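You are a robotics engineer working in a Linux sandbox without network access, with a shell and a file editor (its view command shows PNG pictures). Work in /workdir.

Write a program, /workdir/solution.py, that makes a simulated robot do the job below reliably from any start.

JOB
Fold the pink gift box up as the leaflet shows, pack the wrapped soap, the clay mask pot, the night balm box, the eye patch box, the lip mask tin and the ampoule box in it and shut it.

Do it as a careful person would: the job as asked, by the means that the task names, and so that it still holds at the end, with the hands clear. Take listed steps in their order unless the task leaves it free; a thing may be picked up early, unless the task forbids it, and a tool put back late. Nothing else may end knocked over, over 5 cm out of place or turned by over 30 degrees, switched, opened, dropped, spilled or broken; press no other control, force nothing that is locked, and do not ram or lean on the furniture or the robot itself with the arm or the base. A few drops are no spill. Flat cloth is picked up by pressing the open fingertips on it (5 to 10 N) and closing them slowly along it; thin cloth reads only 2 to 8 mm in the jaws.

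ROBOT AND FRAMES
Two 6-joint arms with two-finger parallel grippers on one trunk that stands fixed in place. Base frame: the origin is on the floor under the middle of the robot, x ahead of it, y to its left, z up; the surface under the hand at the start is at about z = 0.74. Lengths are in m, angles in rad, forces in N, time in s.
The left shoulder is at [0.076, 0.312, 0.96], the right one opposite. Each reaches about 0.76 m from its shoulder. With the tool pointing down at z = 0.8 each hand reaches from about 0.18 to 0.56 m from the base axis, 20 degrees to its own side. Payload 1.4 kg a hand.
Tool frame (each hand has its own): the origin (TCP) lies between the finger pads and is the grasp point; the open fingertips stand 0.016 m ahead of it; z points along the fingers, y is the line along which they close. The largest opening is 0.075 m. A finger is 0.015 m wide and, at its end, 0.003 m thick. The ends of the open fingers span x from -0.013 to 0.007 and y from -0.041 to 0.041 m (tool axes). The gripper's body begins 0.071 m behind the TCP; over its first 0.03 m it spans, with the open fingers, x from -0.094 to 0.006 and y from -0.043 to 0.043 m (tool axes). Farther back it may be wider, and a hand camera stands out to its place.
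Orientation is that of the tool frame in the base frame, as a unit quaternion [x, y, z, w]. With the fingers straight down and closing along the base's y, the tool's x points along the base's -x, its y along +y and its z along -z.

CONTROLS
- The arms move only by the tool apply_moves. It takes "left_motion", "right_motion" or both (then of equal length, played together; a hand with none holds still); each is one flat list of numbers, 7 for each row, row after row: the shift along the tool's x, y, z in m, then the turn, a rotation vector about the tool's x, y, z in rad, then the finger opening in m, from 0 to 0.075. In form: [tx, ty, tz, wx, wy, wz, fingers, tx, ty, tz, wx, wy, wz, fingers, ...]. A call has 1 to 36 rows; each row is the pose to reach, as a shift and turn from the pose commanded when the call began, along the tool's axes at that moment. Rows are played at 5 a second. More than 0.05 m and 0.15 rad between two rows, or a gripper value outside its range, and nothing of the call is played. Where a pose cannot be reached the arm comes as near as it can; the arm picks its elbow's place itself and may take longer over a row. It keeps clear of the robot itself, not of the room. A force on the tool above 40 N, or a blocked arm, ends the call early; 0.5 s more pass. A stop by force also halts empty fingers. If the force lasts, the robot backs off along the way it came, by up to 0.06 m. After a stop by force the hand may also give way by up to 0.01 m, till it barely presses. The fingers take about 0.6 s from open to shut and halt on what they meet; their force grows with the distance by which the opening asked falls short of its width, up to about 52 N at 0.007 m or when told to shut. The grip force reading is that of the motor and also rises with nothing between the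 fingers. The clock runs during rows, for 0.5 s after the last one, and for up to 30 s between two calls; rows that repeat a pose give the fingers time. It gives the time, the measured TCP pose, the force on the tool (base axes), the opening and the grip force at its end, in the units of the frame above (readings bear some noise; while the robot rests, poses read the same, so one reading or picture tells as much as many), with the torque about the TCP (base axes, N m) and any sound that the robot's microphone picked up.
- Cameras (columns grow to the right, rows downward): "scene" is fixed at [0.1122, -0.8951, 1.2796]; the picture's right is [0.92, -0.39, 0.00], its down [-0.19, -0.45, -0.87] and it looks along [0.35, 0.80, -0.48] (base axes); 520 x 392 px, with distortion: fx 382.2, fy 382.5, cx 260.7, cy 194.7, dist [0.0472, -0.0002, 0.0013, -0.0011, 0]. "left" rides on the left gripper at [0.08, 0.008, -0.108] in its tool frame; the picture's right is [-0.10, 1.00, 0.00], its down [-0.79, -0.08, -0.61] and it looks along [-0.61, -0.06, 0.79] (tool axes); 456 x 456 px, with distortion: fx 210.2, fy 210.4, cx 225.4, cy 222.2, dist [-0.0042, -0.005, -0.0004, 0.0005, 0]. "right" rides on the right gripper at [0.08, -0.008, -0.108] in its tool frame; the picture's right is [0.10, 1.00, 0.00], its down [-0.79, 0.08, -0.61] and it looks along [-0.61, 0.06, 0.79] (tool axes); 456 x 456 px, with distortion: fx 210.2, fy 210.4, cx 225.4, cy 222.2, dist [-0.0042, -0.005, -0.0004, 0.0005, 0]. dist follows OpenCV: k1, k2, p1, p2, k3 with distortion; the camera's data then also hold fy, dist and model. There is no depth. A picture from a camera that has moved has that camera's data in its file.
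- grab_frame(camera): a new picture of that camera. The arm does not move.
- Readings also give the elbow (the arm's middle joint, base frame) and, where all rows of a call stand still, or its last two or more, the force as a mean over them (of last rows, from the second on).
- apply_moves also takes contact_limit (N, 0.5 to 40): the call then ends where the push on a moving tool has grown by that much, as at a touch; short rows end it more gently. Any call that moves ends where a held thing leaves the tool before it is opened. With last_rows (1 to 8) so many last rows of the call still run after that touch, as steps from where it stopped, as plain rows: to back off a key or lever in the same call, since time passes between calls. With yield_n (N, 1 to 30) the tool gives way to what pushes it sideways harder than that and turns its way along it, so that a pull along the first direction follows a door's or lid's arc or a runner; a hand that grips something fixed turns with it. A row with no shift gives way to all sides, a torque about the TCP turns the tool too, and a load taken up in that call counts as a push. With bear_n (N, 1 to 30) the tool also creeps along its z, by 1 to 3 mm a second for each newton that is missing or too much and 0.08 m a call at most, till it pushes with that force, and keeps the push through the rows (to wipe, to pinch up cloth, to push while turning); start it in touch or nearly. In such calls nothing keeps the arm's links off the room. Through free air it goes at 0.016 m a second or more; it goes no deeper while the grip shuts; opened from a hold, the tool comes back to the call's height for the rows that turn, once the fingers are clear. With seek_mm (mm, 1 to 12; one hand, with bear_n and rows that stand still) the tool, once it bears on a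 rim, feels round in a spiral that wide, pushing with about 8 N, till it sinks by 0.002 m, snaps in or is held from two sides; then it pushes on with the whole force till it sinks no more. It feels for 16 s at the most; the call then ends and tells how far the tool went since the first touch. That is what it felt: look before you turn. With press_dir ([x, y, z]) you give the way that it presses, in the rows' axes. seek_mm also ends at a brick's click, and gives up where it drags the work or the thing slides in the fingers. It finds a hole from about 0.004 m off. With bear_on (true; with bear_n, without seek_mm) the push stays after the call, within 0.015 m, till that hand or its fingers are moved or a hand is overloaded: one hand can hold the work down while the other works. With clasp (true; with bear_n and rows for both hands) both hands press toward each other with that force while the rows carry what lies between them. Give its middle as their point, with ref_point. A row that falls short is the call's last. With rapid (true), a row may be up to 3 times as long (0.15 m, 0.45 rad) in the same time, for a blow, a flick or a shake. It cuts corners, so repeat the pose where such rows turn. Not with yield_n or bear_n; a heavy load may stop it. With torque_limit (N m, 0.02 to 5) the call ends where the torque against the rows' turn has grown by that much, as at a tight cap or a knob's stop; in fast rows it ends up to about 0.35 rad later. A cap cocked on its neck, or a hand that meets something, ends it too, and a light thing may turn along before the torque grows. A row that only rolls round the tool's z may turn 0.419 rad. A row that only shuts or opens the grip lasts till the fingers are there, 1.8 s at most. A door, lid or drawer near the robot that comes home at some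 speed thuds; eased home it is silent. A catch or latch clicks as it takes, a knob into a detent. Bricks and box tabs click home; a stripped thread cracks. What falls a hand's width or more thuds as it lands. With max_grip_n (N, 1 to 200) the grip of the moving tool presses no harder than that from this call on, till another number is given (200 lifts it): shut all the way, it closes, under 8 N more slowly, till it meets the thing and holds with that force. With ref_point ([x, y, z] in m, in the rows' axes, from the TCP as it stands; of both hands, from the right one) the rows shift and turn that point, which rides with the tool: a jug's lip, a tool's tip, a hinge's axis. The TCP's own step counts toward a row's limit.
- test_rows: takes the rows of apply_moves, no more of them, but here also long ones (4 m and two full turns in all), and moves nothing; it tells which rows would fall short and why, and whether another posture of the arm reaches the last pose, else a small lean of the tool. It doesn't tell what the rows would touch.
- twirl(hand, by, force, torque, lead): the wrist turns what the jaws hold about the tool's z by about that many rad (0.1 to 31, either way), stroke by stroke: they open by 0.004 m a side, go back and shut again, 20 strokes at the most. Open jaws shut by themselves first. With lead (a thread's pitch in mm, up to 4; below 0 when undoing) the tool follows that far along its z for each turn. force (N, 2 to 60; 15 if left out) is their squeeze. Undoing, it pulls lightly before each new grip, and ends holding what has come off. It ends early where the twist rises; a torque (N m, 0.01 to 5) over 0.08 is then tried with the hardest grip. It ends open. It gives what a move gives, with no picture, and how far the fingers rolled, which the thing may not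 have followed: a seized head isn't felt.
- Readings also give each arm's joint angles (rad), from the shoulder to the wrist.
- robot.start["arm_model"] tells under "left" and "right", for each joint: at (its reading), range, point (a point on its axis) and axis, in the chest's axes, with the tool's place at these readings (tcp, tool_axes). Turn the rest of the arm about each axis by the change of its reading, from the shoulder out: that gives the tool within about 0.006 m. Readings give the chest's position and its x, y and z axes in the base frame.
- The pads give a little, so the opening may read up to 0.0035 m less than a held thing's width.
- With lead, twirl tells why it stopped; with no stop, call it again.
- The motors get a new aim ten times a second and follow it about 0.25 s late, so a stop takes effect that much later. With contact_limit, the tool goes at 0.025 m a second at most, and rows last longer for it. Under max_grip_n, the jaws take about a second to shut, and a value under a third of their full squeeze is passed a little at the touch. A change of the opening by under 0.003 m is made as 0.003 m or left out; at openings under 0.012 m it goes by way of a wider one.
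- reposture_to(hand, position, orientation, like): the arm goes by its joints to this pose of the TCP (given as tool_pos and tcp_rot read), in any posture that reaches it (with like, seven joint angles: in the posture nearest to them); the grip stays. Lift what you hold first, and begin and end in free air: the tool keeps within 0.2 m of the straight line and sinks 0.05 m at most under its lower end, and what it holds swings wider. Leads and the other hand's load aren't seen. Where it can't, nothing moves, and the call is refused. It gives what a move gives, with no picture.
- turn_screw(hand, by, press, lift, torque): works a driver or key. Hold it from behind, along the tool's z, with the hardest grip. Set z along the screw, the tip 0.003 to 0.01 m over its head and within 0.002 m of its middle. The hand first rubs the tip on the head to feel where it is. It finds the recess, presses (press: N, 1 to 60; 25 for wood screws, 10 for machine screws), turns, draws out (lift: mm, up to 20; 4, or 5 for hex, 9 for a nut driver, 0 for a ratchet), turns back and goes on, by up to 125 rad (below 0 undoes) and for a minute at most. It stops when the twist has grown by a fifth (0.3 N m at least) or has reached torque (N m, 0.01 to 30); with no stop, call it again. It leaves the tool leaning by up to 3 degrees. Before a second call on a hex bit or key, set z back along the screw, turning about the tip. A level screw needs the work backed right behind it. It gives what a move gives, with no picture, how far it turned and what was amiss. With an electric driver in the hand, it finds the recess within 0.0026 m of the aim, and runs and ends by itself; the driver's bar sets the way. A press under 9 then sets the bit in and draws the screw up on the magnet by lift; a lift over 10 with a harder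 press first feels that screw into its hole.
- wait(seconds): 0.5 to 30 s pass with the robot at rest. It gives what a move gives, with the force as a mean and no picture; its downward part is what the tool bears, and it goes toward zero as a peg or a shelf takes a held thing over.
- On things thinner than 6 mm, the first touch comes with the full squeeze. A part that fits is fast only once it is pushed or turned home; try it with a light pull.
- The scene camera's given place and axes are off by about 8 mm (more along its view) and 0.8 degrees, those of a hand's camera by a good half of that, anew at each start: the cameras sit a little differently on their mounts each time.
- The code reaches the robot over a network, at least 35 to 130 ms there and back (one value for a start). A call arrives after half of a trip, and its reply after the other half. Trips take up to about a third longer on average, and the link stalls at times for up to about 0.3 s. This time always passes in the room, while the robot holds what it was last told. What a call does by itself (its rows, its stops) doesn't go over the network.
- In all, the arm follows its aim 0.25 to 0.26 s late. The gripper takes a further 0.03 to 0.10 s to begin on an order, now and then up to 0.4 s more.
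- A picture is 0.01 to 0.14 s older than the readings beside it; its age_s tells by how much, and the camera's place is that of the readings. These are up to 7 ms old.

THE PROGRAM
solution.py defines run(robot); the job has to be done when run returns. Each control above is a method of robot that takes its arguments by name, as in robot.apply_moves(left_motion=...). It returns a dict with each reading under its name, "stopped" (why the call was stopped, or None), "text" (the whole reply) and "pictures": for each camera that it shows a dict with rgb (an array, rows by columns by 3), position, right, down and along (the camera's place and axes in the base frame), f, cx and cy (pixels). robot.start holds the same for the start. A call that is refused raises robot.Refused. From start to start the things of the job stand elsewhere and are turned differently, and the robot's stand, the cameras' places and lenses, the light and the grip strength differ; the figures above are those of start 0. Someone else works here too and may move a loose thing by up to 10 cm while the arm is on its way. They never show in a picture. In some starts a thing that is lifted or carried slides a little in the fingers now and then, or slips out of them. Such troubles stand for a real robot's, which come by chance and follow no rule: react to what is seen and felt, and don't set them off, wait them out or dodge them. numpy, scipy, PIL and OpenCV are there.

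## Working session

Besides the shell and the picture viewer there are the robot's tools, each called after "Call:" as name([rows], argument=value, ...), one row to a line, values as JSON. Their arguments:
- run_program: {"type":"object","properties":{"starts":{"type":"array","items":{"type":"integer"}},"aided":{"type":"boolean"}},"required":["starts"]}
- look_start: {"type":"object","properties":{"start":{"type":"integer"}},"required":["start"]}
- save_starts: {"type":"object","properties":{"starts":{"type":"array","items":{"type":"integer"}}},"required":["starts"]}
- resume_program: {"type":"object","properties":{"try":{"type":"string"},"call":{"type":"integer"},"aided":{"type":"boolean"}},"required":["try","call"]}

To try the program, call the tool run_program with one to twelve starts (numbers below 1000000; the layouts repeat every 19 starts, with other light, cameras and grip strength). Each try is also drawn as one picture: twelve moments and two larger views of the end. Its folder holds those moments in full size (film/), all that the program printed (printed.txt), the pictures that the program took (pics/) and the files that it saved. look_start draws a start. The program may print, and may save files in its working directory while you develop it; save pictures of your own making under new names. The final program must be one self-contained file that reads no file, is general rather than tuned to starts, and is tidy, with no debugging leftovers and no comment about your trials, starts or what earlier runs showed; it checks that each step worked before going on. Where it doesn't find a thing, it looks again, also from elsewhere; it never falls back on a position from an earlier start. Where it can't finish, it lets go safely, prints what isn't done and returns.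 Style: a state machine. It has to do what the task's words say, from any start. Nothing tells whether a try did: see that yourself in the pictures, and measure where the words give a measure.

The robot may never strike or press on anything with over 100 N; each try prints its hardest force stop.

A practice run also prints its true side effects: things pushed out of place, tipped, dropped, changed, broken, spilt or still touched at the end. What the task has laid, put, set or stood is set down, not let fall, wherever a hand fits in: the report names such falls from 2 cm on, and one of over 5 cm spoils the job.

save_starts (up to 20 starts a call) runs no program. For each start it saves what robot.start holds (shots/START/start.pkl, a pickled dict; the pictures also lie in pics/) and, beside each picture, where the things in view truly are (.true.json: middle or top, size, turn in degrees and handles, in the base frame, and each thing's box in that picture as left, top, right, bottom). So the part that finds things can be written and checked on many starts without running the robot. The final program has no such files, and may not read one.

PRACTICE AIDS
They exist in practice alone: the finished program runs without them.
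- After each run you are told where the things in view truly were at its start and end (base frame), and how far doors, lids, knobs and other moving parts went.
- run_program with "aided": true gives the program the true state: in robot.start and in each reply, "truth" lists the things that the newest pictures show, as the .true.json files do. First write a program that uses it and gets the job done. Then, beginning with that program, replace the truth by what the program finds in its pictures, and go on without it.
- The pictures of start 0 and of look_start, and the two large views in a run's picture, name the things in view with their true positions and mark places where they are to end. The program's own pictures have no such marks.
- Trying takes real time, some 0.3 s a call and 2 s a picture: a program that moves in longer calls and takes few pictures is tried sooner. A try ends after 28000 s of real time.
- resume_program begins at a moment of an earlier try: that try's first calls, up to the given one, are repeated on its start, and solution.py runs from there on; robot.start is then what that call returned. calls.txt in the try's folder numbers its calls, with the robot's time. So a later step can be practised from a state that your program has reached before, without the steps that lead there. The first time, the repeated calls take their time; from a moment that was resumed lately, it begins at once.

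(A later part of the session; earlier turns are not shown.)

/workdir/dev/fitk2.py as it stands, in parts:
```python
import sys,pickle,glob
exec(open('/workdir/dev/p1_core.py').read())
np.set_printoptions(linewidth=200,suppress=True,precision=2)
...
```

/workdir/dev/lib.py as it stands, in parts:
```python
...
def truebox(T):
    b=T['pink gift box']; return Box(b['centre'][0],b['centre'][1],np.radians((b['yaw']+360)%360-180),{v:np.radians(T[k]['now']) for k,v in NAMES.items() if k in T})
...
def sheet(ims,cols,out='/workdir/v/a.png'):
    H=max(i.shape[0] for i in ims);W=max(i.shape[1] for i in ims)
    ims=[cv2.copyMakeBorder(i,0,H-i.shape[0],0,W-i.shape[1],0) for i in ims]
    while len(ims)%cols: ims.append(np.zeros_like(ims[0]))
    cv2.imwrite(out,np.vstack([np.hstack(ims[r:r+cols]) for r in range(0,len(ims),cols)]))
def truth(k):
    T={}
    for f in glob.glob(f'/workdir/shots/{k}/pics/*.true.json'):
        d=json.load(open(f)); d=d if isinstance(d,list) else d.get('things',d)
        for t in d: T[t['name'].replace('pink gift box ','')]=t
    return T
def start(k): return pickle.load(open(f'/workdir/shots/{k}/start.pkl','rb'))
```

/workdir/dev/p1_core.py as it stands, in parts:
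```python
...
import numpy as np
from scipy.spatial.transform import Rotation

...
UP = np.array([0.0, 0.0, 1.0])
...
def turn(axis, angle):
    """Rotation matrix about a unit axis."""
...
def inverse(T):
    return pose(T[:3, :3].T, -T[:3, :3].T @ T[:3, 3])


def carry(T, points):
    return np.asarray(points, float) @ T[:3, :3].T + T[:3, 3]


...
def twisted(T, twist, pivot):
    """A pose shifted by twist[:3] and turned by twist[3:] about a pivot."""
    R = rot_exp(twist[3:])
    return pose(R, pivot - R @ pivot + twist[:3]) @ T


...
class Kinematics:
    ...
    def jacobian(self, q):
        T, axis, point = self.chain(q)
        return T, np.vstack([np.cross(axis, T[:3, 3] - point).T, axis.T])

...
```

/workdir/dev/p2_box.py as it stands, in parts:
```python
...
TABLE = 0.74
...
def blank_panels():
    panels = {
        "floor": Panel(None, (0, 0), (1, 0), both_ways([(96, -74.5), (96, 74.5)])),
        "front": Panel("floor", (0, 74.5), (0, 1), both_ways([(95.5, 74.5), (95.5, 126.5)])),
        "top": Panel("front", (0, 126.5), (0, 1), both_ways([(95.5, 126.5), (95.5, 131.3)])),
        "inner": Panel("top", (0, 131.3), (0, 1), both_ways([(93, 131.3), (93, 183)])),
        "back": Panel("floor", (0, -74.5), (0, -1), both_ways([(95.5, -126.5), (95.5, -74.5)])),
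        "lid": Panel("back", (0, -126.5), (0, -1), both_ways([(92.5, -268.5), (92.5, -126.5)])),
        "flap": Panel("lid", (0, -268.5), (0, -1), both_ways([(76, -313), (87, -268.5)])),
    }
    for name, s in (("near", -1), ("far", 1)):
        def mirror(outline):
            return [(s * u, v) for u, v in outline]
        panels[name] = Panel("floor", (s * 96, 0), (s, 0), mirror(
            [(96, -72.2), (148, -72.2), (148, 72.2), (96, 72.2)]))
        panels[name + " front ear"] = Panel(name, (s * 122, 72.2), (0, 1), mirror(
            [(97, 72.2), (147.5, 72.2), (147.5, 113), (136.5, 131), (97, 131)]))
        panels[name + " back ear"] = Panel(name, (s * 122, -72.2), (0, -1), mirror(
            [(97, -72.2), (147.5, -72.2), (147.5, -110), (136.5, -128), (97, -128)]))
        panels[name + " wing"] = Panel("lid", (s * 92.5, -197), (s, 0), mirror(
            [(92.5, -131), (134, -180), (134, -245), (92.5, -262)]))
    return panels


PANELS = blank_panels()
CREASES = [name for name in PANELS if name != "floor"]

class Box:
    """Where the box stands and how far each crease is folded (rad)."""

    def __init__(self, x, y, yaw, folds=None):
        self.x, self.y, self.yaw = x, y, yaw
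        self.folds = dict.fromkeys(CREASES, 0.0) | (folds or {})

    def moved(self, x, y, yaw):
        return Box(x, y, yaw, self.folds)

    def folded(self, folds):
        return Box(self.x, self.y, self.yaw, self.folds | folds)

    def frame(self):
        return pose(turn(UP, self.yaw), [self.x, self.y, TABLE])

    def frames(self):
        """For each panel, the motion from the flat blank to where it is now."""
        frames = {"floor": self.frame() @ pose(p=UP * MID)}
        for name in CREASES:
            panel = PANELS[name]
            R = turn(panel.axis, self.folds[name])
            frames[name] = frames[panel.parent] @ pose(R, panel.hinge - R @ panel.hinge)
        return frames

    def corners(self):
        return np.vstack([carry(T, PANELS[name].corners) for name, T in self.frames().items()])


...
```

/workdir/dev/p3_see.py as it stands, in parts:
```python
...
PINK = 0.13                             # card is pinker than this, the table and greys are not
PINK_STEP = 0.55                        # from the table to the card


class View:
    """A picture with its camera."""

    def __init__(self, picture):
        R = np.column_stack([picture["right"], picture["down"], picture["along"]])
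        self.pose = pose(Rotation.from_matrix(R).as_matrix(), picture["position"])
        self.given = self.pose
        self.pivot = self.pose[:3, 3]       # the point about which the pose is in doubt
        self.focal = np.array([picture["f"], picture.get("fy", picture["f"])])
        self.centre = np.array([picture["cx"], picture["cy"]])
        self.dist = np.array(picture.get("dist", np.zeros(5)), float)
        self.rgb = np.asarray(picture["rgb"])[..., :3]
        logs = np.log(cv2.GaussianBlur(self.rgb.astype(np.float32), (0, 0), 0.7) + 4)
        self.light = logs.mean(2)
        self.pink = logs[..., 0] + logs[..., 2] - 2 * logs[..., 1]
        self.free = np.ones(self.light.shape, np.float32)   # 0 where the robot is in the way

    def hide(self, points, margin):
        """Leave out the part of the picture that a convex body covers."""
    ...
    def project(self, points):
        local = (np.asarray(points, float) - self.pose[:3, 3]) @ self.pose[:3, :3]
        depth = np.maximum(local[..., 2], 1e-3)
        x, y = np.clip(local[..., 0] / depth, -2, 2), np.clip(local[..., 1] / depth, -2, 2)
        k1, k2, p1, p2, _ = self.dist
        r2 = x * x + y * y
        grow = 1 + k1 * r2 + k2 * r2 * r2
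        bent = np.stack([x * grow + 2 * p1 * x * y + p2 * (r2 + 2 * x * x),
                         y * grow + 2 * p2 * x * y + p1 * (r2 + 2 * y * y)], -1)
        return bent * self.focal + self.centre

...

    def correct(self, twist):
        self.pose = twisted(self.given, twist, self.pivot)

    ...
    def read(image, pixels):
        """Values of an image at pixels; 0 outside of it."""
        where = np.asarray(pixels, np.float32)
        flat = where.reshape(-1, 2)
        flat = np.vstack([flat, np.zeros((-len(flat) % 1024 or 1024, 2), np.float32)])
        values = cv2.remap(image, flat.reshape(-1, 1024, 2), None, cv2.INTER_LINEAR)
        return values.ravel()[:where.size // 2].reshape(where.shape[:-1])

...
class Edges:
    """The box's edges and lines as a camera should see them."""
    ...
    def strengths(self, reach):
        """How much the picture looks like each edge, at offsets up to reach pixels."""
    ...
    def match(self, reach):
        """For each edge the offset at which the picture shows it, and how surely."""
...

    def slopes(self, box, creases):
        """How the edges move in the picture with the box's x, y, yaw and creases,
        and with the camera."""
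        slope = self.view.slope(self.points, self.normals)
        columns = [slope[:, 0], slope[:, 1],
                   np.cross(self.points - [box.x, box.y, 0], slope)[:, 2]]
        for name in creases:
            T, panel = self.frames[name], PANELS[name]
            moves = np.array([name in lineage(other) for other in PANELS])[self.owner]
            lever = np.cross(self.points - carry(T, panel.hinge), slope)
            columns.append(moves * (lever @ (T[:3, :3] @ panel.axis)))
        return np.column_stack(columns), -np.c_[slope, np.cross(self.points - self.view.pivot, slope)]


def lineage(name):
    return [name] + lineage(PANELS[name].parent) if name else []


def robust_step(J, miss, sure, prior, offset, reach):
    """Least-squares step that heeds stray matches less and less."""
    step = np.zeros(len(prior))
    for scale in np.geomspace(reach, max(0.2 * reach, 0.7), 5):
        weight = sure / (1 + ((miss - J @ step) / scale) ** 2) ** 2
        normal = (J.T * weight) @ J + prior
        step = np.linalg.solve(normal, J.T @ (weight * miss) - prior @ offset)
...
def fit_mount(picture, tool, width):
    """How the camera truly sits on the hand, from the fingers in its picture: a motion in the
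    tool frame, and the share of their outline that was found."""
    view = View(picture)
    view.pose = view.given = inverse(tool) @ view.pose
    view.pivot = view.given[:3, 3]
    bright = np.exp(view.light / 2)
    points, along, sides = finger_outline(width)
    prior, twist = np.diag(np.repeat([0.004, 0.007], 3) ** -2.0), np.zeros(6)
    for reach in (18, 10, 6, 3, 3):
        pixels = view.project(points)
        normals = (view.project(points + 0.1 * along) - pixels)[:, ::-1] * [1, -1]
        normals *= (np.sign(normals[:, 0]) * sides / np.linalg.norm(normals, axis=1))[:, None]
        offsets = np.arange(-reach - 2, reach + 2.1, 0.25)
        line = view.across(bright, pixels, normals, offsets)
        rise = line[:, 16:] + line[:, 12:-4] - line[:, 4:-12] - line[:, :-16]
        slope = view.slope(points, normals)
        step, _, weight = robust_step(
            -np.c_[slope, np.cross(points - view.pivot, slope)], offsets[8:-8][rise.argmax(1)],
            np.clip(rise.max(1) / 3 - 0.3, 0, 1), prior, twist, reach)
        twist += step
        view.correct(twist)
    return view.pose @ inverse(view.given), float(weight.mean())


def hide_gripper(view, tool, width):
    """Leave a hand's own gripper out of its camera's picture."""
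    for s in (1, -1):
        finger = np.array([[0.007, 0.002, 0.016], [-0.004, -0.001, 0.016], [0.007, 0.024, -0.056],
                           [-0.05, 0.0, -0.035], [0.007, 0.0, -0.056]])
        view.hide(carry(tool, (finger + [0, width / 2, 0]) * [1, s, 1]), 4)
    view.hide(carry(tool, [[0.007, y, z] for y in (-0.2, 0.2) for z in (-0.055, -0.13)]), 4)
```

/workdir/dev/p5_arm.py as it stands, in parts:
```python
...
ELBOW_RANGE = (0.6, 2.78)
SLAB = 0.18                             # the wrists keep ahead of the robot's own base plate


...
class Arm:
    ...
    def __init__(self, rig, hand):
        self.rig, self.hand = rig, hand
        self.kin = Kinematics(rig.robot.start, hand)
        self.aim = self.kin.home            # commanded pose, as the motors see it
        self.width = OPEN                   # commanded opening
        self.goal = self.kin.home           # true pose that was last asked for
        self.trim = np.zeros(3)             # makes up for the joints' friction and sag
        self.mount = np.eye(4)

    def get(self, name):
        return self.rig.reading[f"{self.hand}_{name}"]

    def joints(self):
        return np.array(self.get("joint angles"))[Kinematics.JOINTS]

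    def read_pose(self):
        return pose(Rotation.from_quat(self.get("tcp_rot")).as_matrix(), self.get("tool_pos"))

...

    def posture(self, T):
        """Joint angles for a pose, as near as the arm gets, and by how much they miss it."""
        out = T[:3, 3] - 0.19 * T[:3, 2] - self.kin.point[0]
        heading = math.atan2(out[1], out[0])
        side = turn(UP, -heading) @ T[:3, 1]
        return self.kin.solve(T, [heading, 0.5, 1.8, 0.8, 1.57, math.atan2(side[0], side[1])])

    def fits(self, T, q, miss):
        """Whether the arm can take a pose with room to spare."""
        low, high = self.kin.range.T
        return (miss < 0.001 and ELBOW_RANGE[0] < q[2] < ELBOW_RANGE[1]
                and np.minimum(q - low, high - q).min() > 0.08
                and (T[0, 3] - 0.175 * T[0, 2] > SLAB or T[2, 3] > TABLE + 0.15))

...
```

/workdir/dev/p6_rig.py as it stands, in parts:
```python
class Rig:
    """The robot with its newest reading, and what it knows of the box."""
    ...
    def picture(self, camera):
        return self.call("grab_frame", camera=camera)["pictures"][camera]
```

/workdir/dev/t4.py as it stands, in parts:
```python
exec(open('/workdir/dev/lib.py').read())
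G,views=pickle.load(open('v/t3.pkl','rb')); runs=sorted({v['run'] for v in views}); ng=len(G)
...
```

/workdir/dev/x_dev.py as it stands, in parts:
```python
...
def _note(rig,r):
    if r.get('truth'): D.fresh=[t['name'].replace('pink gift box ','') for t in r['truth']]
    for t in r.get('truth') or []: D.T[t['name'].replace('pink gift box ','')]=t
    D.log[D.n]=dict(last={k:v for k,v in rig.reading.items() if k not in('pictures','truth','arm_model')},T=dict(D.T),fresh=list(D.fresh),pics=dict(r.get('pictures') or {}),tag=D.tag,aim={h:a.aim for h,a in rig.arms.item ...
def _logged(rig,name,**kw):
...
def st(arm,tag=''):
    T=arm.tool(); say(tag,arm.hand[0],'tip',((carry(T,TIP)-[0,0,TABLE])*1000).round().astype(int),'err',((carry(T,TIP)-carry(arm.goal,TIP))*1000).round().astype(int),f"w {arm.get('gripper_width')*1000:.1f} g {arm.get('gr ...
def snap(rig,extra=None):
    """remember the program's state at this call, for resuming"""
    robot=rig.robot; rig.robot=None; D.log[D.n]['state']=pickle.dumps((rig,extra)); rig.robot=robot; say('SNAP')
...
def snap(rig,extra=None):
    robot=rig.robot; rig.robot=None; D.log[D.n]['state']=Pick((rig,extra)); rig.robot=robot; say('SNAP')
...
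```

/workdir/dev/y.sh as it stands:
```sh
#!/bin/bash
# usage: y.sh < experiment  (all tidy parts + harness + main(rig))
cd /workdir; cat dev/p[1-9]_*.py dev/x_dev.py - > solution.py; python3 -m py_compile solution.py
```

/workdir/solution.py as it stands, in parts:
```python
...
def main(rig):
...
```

```bash
cd /workdir
python3 - <<'EOF'
s=open('dev/p2_box.py').read()
s=s.replace('[(97, 72.2), (147.5, 72.2), (147.5, 113), (136.5, 131), (97, 131)]','[(97.6, 72.2), (146.8, 72.2), (146.8, 113), (135.7, 131.5), (97.6, 131.5)]')
s=s.replace('[(97, -72.2), (147.5, -72.2), (147.5, -110), (136.5, -128), (97, -128)]','[(97.6, -72.2), (146.8, -72.2), (146.8, -110.5), (135.7, -128.8), (97.6, -128.8)]')
s=s.replace('[(92.5, -131), (134, -180), (134, -245), (92.5, -262)]','[(92.5, -129), (136.2, -179), (136.2, -245.5), (92.5, -263.5)]')
s=s.replace('[(76, -313), (87, -268.5)]','[(76.5, -313.5), (87.6, -268.5)]').replace('(93, 183)','(93, 182.7)')
open('dev/p2_box.py','w').write(s)
s=open('dev/p3_see.py').read()
s=s.replace('''        depth = np.maximum(local[..., 2], 1e-3)
        x, y = np.clip(local[..., 0] / depth, -2, 2), np.clip(local[..., 1] / depth, -2, 2)
        k1, k2, p1, p2, _ = self.dist
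        r2 = x * x + y * y
''','''        depth = np.maximum(local[..., 2], 0.01)
        x, y = local[..., 0] / depth, local[..., 1] / depth
        k1, k2, p1, p2, _ = self.dist
        r2 = np.minimum(x * x + y * y, 2.5)
''')
s=s.replace('''    def correct(self''','''    def cover(self, box):
        """How well the box covers what is pink, and leaves the table bare."""
        if self.votes is None:
            votes = np.interp(self.pink, [-0.15, -0.07, 0.14, 0.24], [-1, -0.3, -0.3, 1])
            self.votes = (votes * self.free)[::2, ::2].astype(np.float32)
        mask = np.zeros(self.votes.shape, np.uint8)
        corners = (self.project(box.corners()) * 4).round().astype(np.int32)
        for polygon in np.split(corners, CORNER_SPLITS):
            cv2.fillConvexPoly(mask, polygon, 1, shift=3)
        return float(self.votes[mask > 0].sum())

    def correct(self''')
s=s.replace('''   # 0 where the robot is in the way
''','''   # 0 where the robot is in the way
        self.votes = None
''')
s=s.replace('''class View:''','''CORNER_SPLITS = np.cumsum([len(panel.corners) for panel in PANELS.values()])[:-1]


class View:''').replace('to the card\n\n\nCORNER','to the card\nCORNER')
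s=s.replace('''    def slopes(self''','''    def evidence(self):
        """How well the edges are borne out where they are expected."""
        best = np.clip(self.strengths(2)[1].max(1, initial=0), 0, 1)
        return float((best - 0.3)[~self.line].sum())

    def slopes(self''')
s=s.replace('''            moves = np.array([name in lineage(other) for other in PANELS])[self.owner]
''','''            moves = CARRIES[name][self.owner]
''')
s=s.replace('''def lineage(name):
    return [name] + lineage(PANELS[name].parent) if name else []


''','')
s=s.replace('''    return view.pose @ inverse(view.given), float(weight.mean())''','''    return twist, float(weight.mean())''')
s=s.replace('''a motion in the
    tool frame, and''','''a twist in the
    tool frame, and''')
open('dev/p3_see.py','w').write(s)
s=open('dev/p2_box.py').read()
s=s.replace('''

class Box:''','''

def lineage(name):
    return [name] + lineage(PANELS[name].parent) if name else []


CARRIES = {crease: np.array([crease in lineage(name) for name in PANELS]) for crease in CREASES}


class Box:''')
open('dev/p2_box.py','w').write(s)
EOF
cat > dev/p4_know.py <<'EOF'


# ---------------------------------------------------------------- what is known

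SLOT = {name: k for k, name in enumerate(["x", "y", "yaw"] + CREASES)}
OWN = len(SLOT)
ERRORS = {"left": slice(OWN, OWN + 9), "right": slice(OWN + 9, OWN + 18),
          "scene": slice(OWN + 18, OWN + 24)}
VIEW_DOUBT = np.repeat([0.0012, 0.005], 3)      # what is left of a camera's error in each picture


def choices(step=4.0, **ranges):
    """All the ways that creases may stand, from ranges in degrees."""
    found = [{}]
    for name, (low, high) in ranges.items():
        angles = np.radians(np.linspace(low, high, int((high - low) / step) + 2))
        found = [folds | {name.replace("_", " "): angle} for folds in found for angle in angles]
    return found


class Estimate:
    """The box's place and creases, each arm's errors (offsets of its joints and its base) and
    the error of the scene camera's pose, with their covariance."""

    def __init__(self):
        arm = np.diag(np.r_[np.radians([0.5, 0.4, 0.4, 3.0, 1.8, 1.8]), 0.004, 0.004, 0.004])
        arm[6, 3] = 0.25 * arm[3, 3]        # the wrist's offset is made up for at the base
        self.mean = np.zeros(OWN + 24)
        self.cov = block_diag(np.eye(3), 1e-5 * np.eye(OWN - 3), arm @ arm.T, arm @ arm.T,
                              np.diag(np.repeat([0.008, 0.014], 3) ** 2))

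    @staticmethod
    def box_of(state):
        return Box(*state[:3], dict(zip(CREASES, state[3:OWN])))

    @property
    def box(self):
        return self.box_of(self.mean)

    def angle(self, crease):
        return math.degrees(self.mean[SLOT[crease]])

    def doubt(self, name):
        return math.sqrt(self.cov[SLOT[name], SLOT[name]])

    def assume(self, name, value, doubt):
        k = SLOT[name]
        self.cov[k], self.cov[:, k] = 0, 0
        self.mean[k], self.cov[k, k] = value, doubt ** 2

    def loosen(self, doubt, *names):
        for name in names:
            self.cov[SLOT[name], SLOT[name]] += doubt ** 2

    def place(self, box, doubt):
        for name, value, scale in (("x", box.x, 1), ("y", box.y, 1), ("yaw", box.yaw, 5)):
            self.assume(name, value, scale * doubt)

    @staticmethod
    def arm_gain(J):
        """How an arm's errors move its tool."""
        return np.c_[J, np.eye(6)[:, :3]]

    def arm_error(self, hand, J):
        return self.arm_gain(J) @ self.mean[ERRORS[hand]]

    def search(self, views, box, reach, groups=()):
        """Slide and turn the box, and try the creases' choices, till it covers the pink best."""
        def cover(box):
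            return sum(view.cover(box) for view in views)
        for step in np.geomspace(max(reach / 2, 0.004), 0.002, 4):
            for group in groups if step > 0.003 else ():
                box = max((box.folded(folds) for folds in group), key=cover)
            best = cover(box)
            for _ in range(8):
                moves = [box.moved(box.x + dx, box.y + dy, box.yaw + 6 * da) for dx, dy, da
                         in step * np.vstack([np.eye(3), -np.eye(3)])]
                moves += [box.turned(side * 6 * step, [0, v, 0])
                          for side in (1, -1) for v in (0.12, -0.15)]
                scores = [cover(moved) for moved in moves]
                if max(scores) <= best:
                    break
                box, best = moves[int(np.argmax(scores))], max(scores)
        return box

    def refine(self, views, state, reaches, without=()):
        """Fit everything to the edges in the pictures, from a first guess. It gives the state
        with each view's own error, its information, and each view's matches."""
        size = len(self.mean)
        prior = block_diag(np.linalg.inv(self.cov), *[np.diag(VIEW_DOUBT ** -2.0)] * len(views))
        centre = np.r_[self.mean, np.zeros(6 * len(views))]
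        state = np.r_[state, centre[len(state):]]
        left_out = sum((CARRIES[name] for name in without), np.zeros(len(PANELS), int)) > 0
        gains = [np.zeros((6, len(state))) for _ in views]
        for k, (view, gain) in enumerate(zip(views, gains)):
            gain[:, ERRORS[view.camera]] = view.gain
            gain[:, size + 6 * k:size + 6 * k + 6] = np.eye(6)
        for reach in reaches:
            box, rows, misses, weights, edges = self.box_of(state), [], [], [], []
            for view, gain in zip(views, gains):
                view.correct(gain @ state)
                seen = Edges(view, box)
                miss, sure = seen.match(reach)
                own, camera = seen.slopes(box, CREASES)
                row = camera @ gain
                row[:, :OWN] = own
                rows.append(row)
                misses.append(miss)
                weights.append(0.5 * sure * ~left_out[seen.owner] * (~seen.line | (reach < 9)))
                edges.append(seen)
            step, information, weight = robust_step(
                np.vstack(rows), np.concatenate(misses), np.concatenate(weights),
                prior, state - centre, reach)
            state = state + step
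        for view, gain in zip(views, gains):
            view.correct(gain @ state)
        found = 2 * weight[np.concatenate([seen.outline for seen in edges])]
        return state, information, found

    def update(self, views, groups=()):
        """Take in new pictures; each group lists the ways that some creases may stand now.
        It tells whether the pictures bear the box out, and only then keeps what they show."""
        for view in views:
            view.correct(view.gain @ self.mean[ERRORS[view.camera]])
        box = self.search(views, self.box, 2 * self.doubt("x"), groups)
        loose = [name for group in groups for name in group[0]]
        for name in loose:
            self.assume(name, box.folds[name], 0.15)
        state = np.r_[box.x, box.y, box.yaw, self.mean[3:]]
        unsure = any(np.diag(self.cov)[ERRORS[view.camera]][3] > 4e-4 for view in views)
        state = self.refine(views, state, (24, 17, 12, 8, 5) if unsure else (10, 7, 5), loose)[0]
        for group in groups:
            box = self.box_of(state)
            boxes = sorted((box.folded(folds) for folds in group),
                           key=lambda box: -sum(view.cover(box) for view in views))[:40]
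            box = max(boxes, key=lambda box: sum(
                Edges(view, box).evidence() + view.cover(box) / 12 for view in views))
            for name in group[0]:
                state[SLOT[name]] = self.mean[SLOT[name]] = box.folds[name]
        state, information, found = self.refine(views, state, (5, 4, 3, 3))
        self.agreement = found.sum() / (len(found) + 10)
        if self.agreement < 0.4:
            return False
        size = len(self.mean)
        self.mean, self.cov = state[:size], np.linalg.inv(information)[:size, :size]
        return True

    def find(self, view):
        """Look for the box anywhere on the table, in the scene picture."""
        view.correct(self.mean[ERRORS["scene"]])
        x, y = np.meshgrid(np.arange(0.1, 0.85, 0.005), np.arange(-0.8, 0.5, 0.005))
        pink = view.read(view.pink, view.project(np.stack([x, y, np.full(x.shape, TABLE)], -1)))
        count, labels, stats, _ = cv2.connectedComponentsWithStats(
            cv2.erode((pink > 0.2).astype(np.uint8), np.ones((3, 3))))
        if count < 2:
            return False
        blob = labels == 1 + np.argmax(stats[1:, cv2.CC_STAT_AREA])
        middle = self.box.moved(0, 0, 0).corners().mean(0)
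        boxes = []
        for yaw in np.radians(np.arange(-180, 180, 15)):
            off = turn(UP, yaw) @ middle
            boxes.append(self.box.moved(x[blob].mean() - off[0], y[blob].mean() - off[1], yaw))
        boxes = sorted(boxes, key=view.cover)[-8:]
        self.place(max((self.search([view], box, 0.05) for box in boxes), key=view.cover), 0.02)
        return True
EOF
python3 - <<'EOF'
s=open('/workdir/dev/p2_box.py').read()
s=s.replace('''    def folded(self''','''    def turned(self, angle, point):
        """Turned about a point of its own."""
        way = turn(UP, self.yaw) @ (point - turn(UP, angle) @ point)
        return self.moved(self.x + way[0], self.y + way[1], self.yaw + angle)

    def folded(self''')
open('/workdir/dev/p2_box.py','w').write(s)
s=open('/workdir/dev/p1_core.py').read()
s=s.replace('from scipy.spatial','from scipy.linalg import block_diag\nfrom scipy.spatial')
open('/workdir/dev/p1_core.py','w').write(s)
s=open('/workdir/dev/p5_arm.py').read()
s=s.replace('''        self.mount = np.eye(4)
''','''        self.mounts = []                    # fits of how the camera sits on the hand
''')
s=s.replace('''    def posture(self''','''    def view(self, picture):
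        """A picture of this hand's camera, placed as well as the fingers in it tell."""
        tool, width = self.read_pose(), self.get("gripper_width")
        if len(self.mounts) < 8:
            twist, share = fit_mount(picture, tool, width)
            if share > 0.7:
                self.mounts.append(twist)
        view = View(picture, self.hand)
        seat = inverse(tool) @ view.pose
        if self.mounts:
            seat = twisted(seat, np.median(self.mounts, 0), seat[:3, 3])
        view.pose = view.given = tool @ seat
        view.pivot, view.gain = tool[:3, 3], Estimate.arm_gain(self.kin.jacobian(self.joints())[1])
        hide_gripper(view, tool, width)
        return view

    def posture(self''')
s=s.replace('''SLAB = 0.18                             # the wrists keep ahead of the robot's own base plate
''','''SLAB = 0.185                            # low down, the hands keep ahead of the robot's base plate
BULK = np.array([[0.08, 0.0, -0.108], [-0.04, 0.05, -0.085], [-0.04, -0.05, -0.085],
                 [-0.04, 0.0, -0.17]])  # camera, ends of the fingers' rail and wrist
''')
s=s.replace('''(T[0, 3] - 0.175 * T[0, 2] > SLAB or T[2, 3] > TABLE + 0.15))''','''all(x > SLAB or z > TABLE + 0.16 for x, _, z in carry(T, BULK)))''')
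open('/workdir/dev/p5_arm.py','w').write(s)
s=open('/workdir/dev/p3_see.py').read()
s=s.replace('''    def __init__(self, picture):
''','''    def __init__(self, picture, camera="scene"):
        self.camera, self.gain = camera, np.eye(6)      # how the estimated errors move the camera
''')
open('/workdir/dev/p3_see.py','w').write(s)
EOF
cat > dev/t5.py <<'EOF'
exec(open('/workdir/dev/lib.py').read())
class R: pass
def mkrig(s):
    r=R(); r.start=s; return Rig(r)
for k in range(19):
    s=start(k); rig=mkrig(s); E=rig.estimate; t=time.time(); v=View(s['pictures']['scene']); E.find(v); a=E.mean[:3].copy(); t1=time.time()-t
    ok=E.update([v]); b=truebox(truth(k)); f=lambda m: ((m[:3]-[b.x,b.y,b.yaw])*[1000,1000,57.3]).round(1)
    o=f'{k} {f(a)} {t1:.1f}s | {ok} {E.agreement:.2f} {f(E.mean)}'
    ok=E.update([rig.arms['right'].view(s['pictures']['right'])]); print(o,'|',ok,f'{E.agreement:.2f}',f(E.mean),np.degrees(E.mean[ERRORS['right']][:6]).round(1),len(rig.arms['right'].mounts),f'{time.time()-t:.1f}s')
EOF
python3 dev/t5.py
```

```text
0 [-1.5  4.4 -0.4] 0.2s | True 0.71 [-7.1 -3.5 -0.1] | True 0.56 [-1.  -2.  -0.4] [-0.  -0.   0.   0.7  0.4  0.4] 1 0.5s
1 [-9.7  2.2  0.7] 0.2s | True 0.55 [-10.4  -6.2   0.5] | True 0.45 [-1.1 -4.   0. ] [ 0.   0.   0.1  0.2  0.4 -0.2] 1 0.5s
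2 [18.7 67.4  2.8] 0.2s | True 0.57 [-1.7 11.8  0.8] | True 0.45 [1.4 5.5 0.6] [ 0.   0.2  0.1  2.9 -0.2  0.4] 1 0.5s
3 [15.1 26.7 -0.8] 0.2s | True 0.72 [ 4.1  6.4 -0.6] | True 0.54 [ 0.5  2.1 -0.6] [ 0.2 -0.  -0.1 -0.3 -0.5 -1.9] 1 0.5s
4 [ 2.7 11.   0.1] 0.3s | True 0.55 [-1.9 -5.6  0.1] | True 0.50 [ 1.8 -2.4 -0.1] [-0.1 -0.  -0.  -1.2  1.8  0. ] 1 0.5s
5 [-4.6  9.6 -1. ] 0.2s | True 0.75 [-9.3 -0.4  0. ] | True 0.60 [ 0.9 -7.6 -0.7] [ 0.4 -0.1 -0.1 -2.   2.5 -4.3] 1 0.5s
6 [14.8 47.5 -0.4] 0.3s | True 0.63 [ 2.8 20.5 -0.1] | True 0.59 [ 3.3  4.5 -0.5] [ 0.5  0.1 -0.1  0.8  1.4 -4.4] 1 0.5s
7 [ 0.9  2.4 -0.6] 0.3s | True 0.63 [-5.3 -7.4 -0.3] | True 0.57 [-1.2 -1.7 -0.5] [ 0.  -0.1  0.  -1.1 -1.2 -1.9] 1 0.5s
8 [9.1 1.9 0.2] 0.3s | True 0.64 [ 4.8 -4.2  0.6] | True 0.49 [3.1 1.2 0.8] [-0.1  0.1  0.1  2.   0.3  0.5] 1 0.5s
9 [6.  4.5 0.6] 0.2s | True 0.71 [-4.8 -6.4  0.8] | True 0.57 [ 0.5 -1.2  0.6] [-0.1  0.   0.1  1.7  0.4  0.4] 1 0.5s
10 [19.  18.7 -1.1] 0.3s | True 0.55 [10.6  6.1 -0.3] | True 0.49 [ 3.6  1.  -0.1] [ 0.1 -0.1 -0.2 -3.7  1.1 -0.3] 1 0.5s
11 [ 0.5 -5.4  0.6] 0.3s | True 0.68 [ 4.   2.7 -0.2] | True 0.56 [ 2.1 -2.2 -0.3] [ 0.2 -0.  -0.1 -1.7  1.4 -1.2] 1 0.5s
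12 [ 7.7 -1.2 -0.4] 0.3s | True 0.66 [ 3.7 -8.5 -0.7] | True 0.58 [ 2.8 -3.8 -0.5] [-0.1  0.1  0.1  1.8  0.9  0.6] 1 0.5s
13 [32.4 21.7 -0.3] 0.3s | True 0.69 [16.8  7.5 -0.3] | True 0.60 [ 4.9  1.2 -0.1] [ 0.2  0.1 -0.   0.4  1.1 -2.1] 1 0.5s
14 [-0.7 -3.5 -0.4] 0.2s | True 0.73 [ 3.9 -5.  -0.2] | True 0.57 [ 0.2 -0.8 -0. ] [-0.   0.3  0.2  4.5 -0.6 -1.1] 1 0.4s
15 [-0.1 -1.6 -0.9] 0.2s | True 0.73 [ 6.8  1.3 -0.5] | True 0.65 [ 3.7 -1.  -0.5] [ 0.1  0.1  0.   1.5  1.  -0.9] 1 0.4s
16 [11.7 12.2  0.3] 0.3s | True 0.58 [ 4.7  5.5 -0.3] | True 0.53 [ 2.3  2.  -0.3] [ 0.1  0.  -0.  -1.4 -0.5 -0.4] 1 0.5s
17 [ 7.1  3.7 -0.1] 0.2s | True 0.73 [3.9 2.4 0.1] | True 0.62 [3.2 0.8 0.2] [-0.   0.1  0.1  0.2  1.9  1. ] 1 0.5s
18 [-8.7  0.3 -0.3] 0.3s | True 0.57 [-0.2  5.4 -0.4] | True 0.43 [ 0.6  3.3 -0.2] [-0.2 -0.1 -0.1 -4.6 -0.4  4.5] 1 0.5s
```

```bash
cd /workdir; cat > dev/t6.py <<'EOF'
exec(open('/workdir/dev/lib.py').read())
class R: pass
def mkrig(s):
    r=R(); r.start=s; return Rig(r)
ims=[]
for k in (0,2,5,8,13,15,18,3):
    s=start(k); rig=mkrig(s); E=rig.estimate; v=View(s['pictures']['scene']); E.find(v); E.update([v]); r=rig.arms['right'].view(s['pictures']['right']); E.update([v,r])
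    x,y=np.meshgrid(np.arange(0.85,0.1,-0.004),np.arange(0.45,-0.8,-0.004),indexing='ij'); P=np.stack([x,y,0*x+TABLE],-1)
    for w in (v,r):
        px=w.project(P); logs=np.log(cv2.GaussianBlur(w.rgb.astype(np.float32),(0,0),1.0)+4)
        a=w.read(logs[...,0]-logs[...,1],px); b=w.read(logs[...,1]-logs[...,2],px); free=w.read(w.free,px)>0.99; pink=a-b
        tab=free&(pink<-0.1); a0,b0=np.median(a[tab]),np.median(b[tab])
        im=np.stack([128+(b-b0)*400,w.read(w.light,px)*80-250,128+(a-a0)*600],-1); im[~free]=0
        ims.append(np.clip(im,0,255).astype(np.uint8)); print(k,a0.round(2),b0.round(2),end=' | ')
sheet(ims,4)
EOF
python3 dev/t6.py
```

```text
0 0.12 0.32 | 0 0.14 0.34 | 2 0.14 0.36 | 2 0.15 0.35 | 5 0.13 0.35 | 5 0.14 0.34 | 8 0.11 0.31 | 8 0.11 0.32 | 13 0.08 0.29 | 13 0.14 0.33 | 15 0.12 0.31 | 15 0.19 0.35 | 18 0.14 0.35 | 18 0.18 0.38 | 3 0.16 0.37 | 3 0.11 0.32 | 
```

View /workdir/v/a.png

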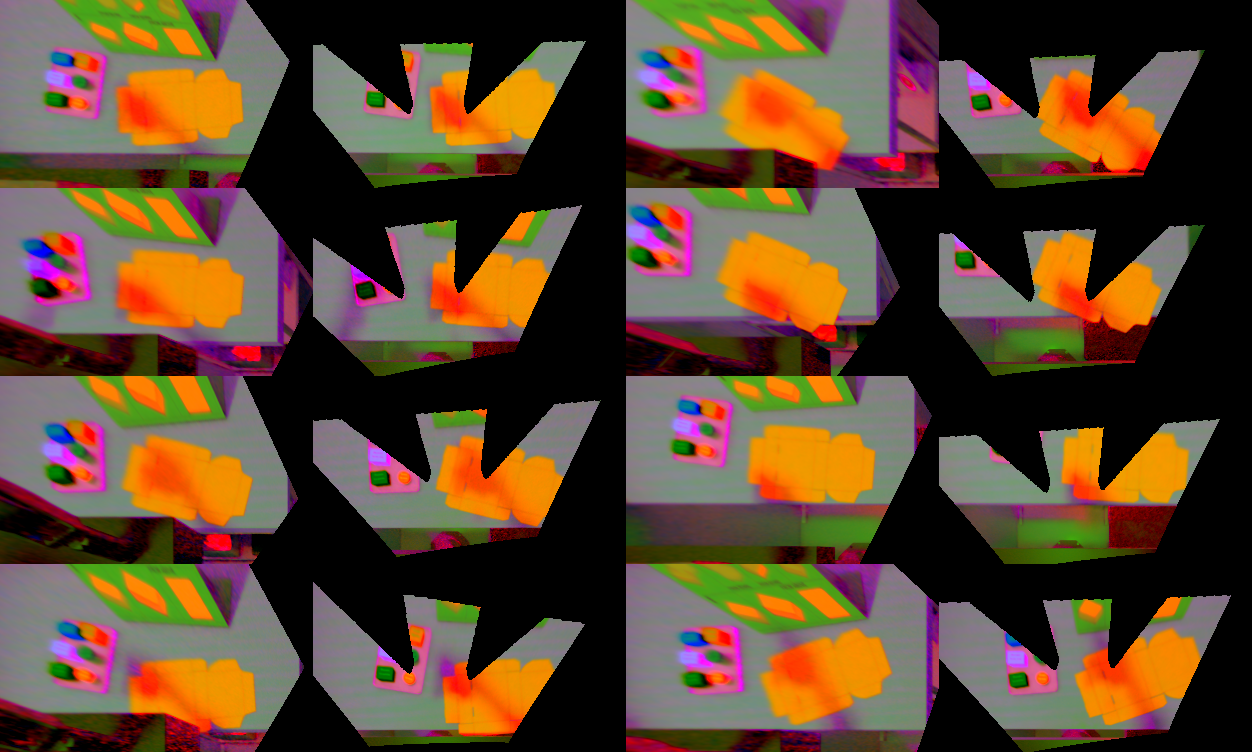

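```bash
cd /workdir; ls dev; wc dev/p*.py
```

```text
an1.py
an2.py
base0.py
fitk.py
fitk2.py
kin0.py
last.sh
lib.py
mont.py
p1_core.py
p2_box.py
p3_see.py
p4_know.py
p5_arm.py
p6_rig.py
rect.py
show.py
t1.py
t2.py
t3.py
t4.py
t5.py
t6.py
tilt.py
top.py
x.sh
x_bot.py
x_dev.py
y.sh
  136   655  4433 dev/p1_core.py
  113   603  4785 dev/p2_box.py
  258  1766 13601 dev/p3_see.py
  165   899  7842 dev/p4_know.py
  148   788  6722 dev/p5_arm.py
   17    56   543 dev/p6_rig.py
  837  4767 37926 total
```

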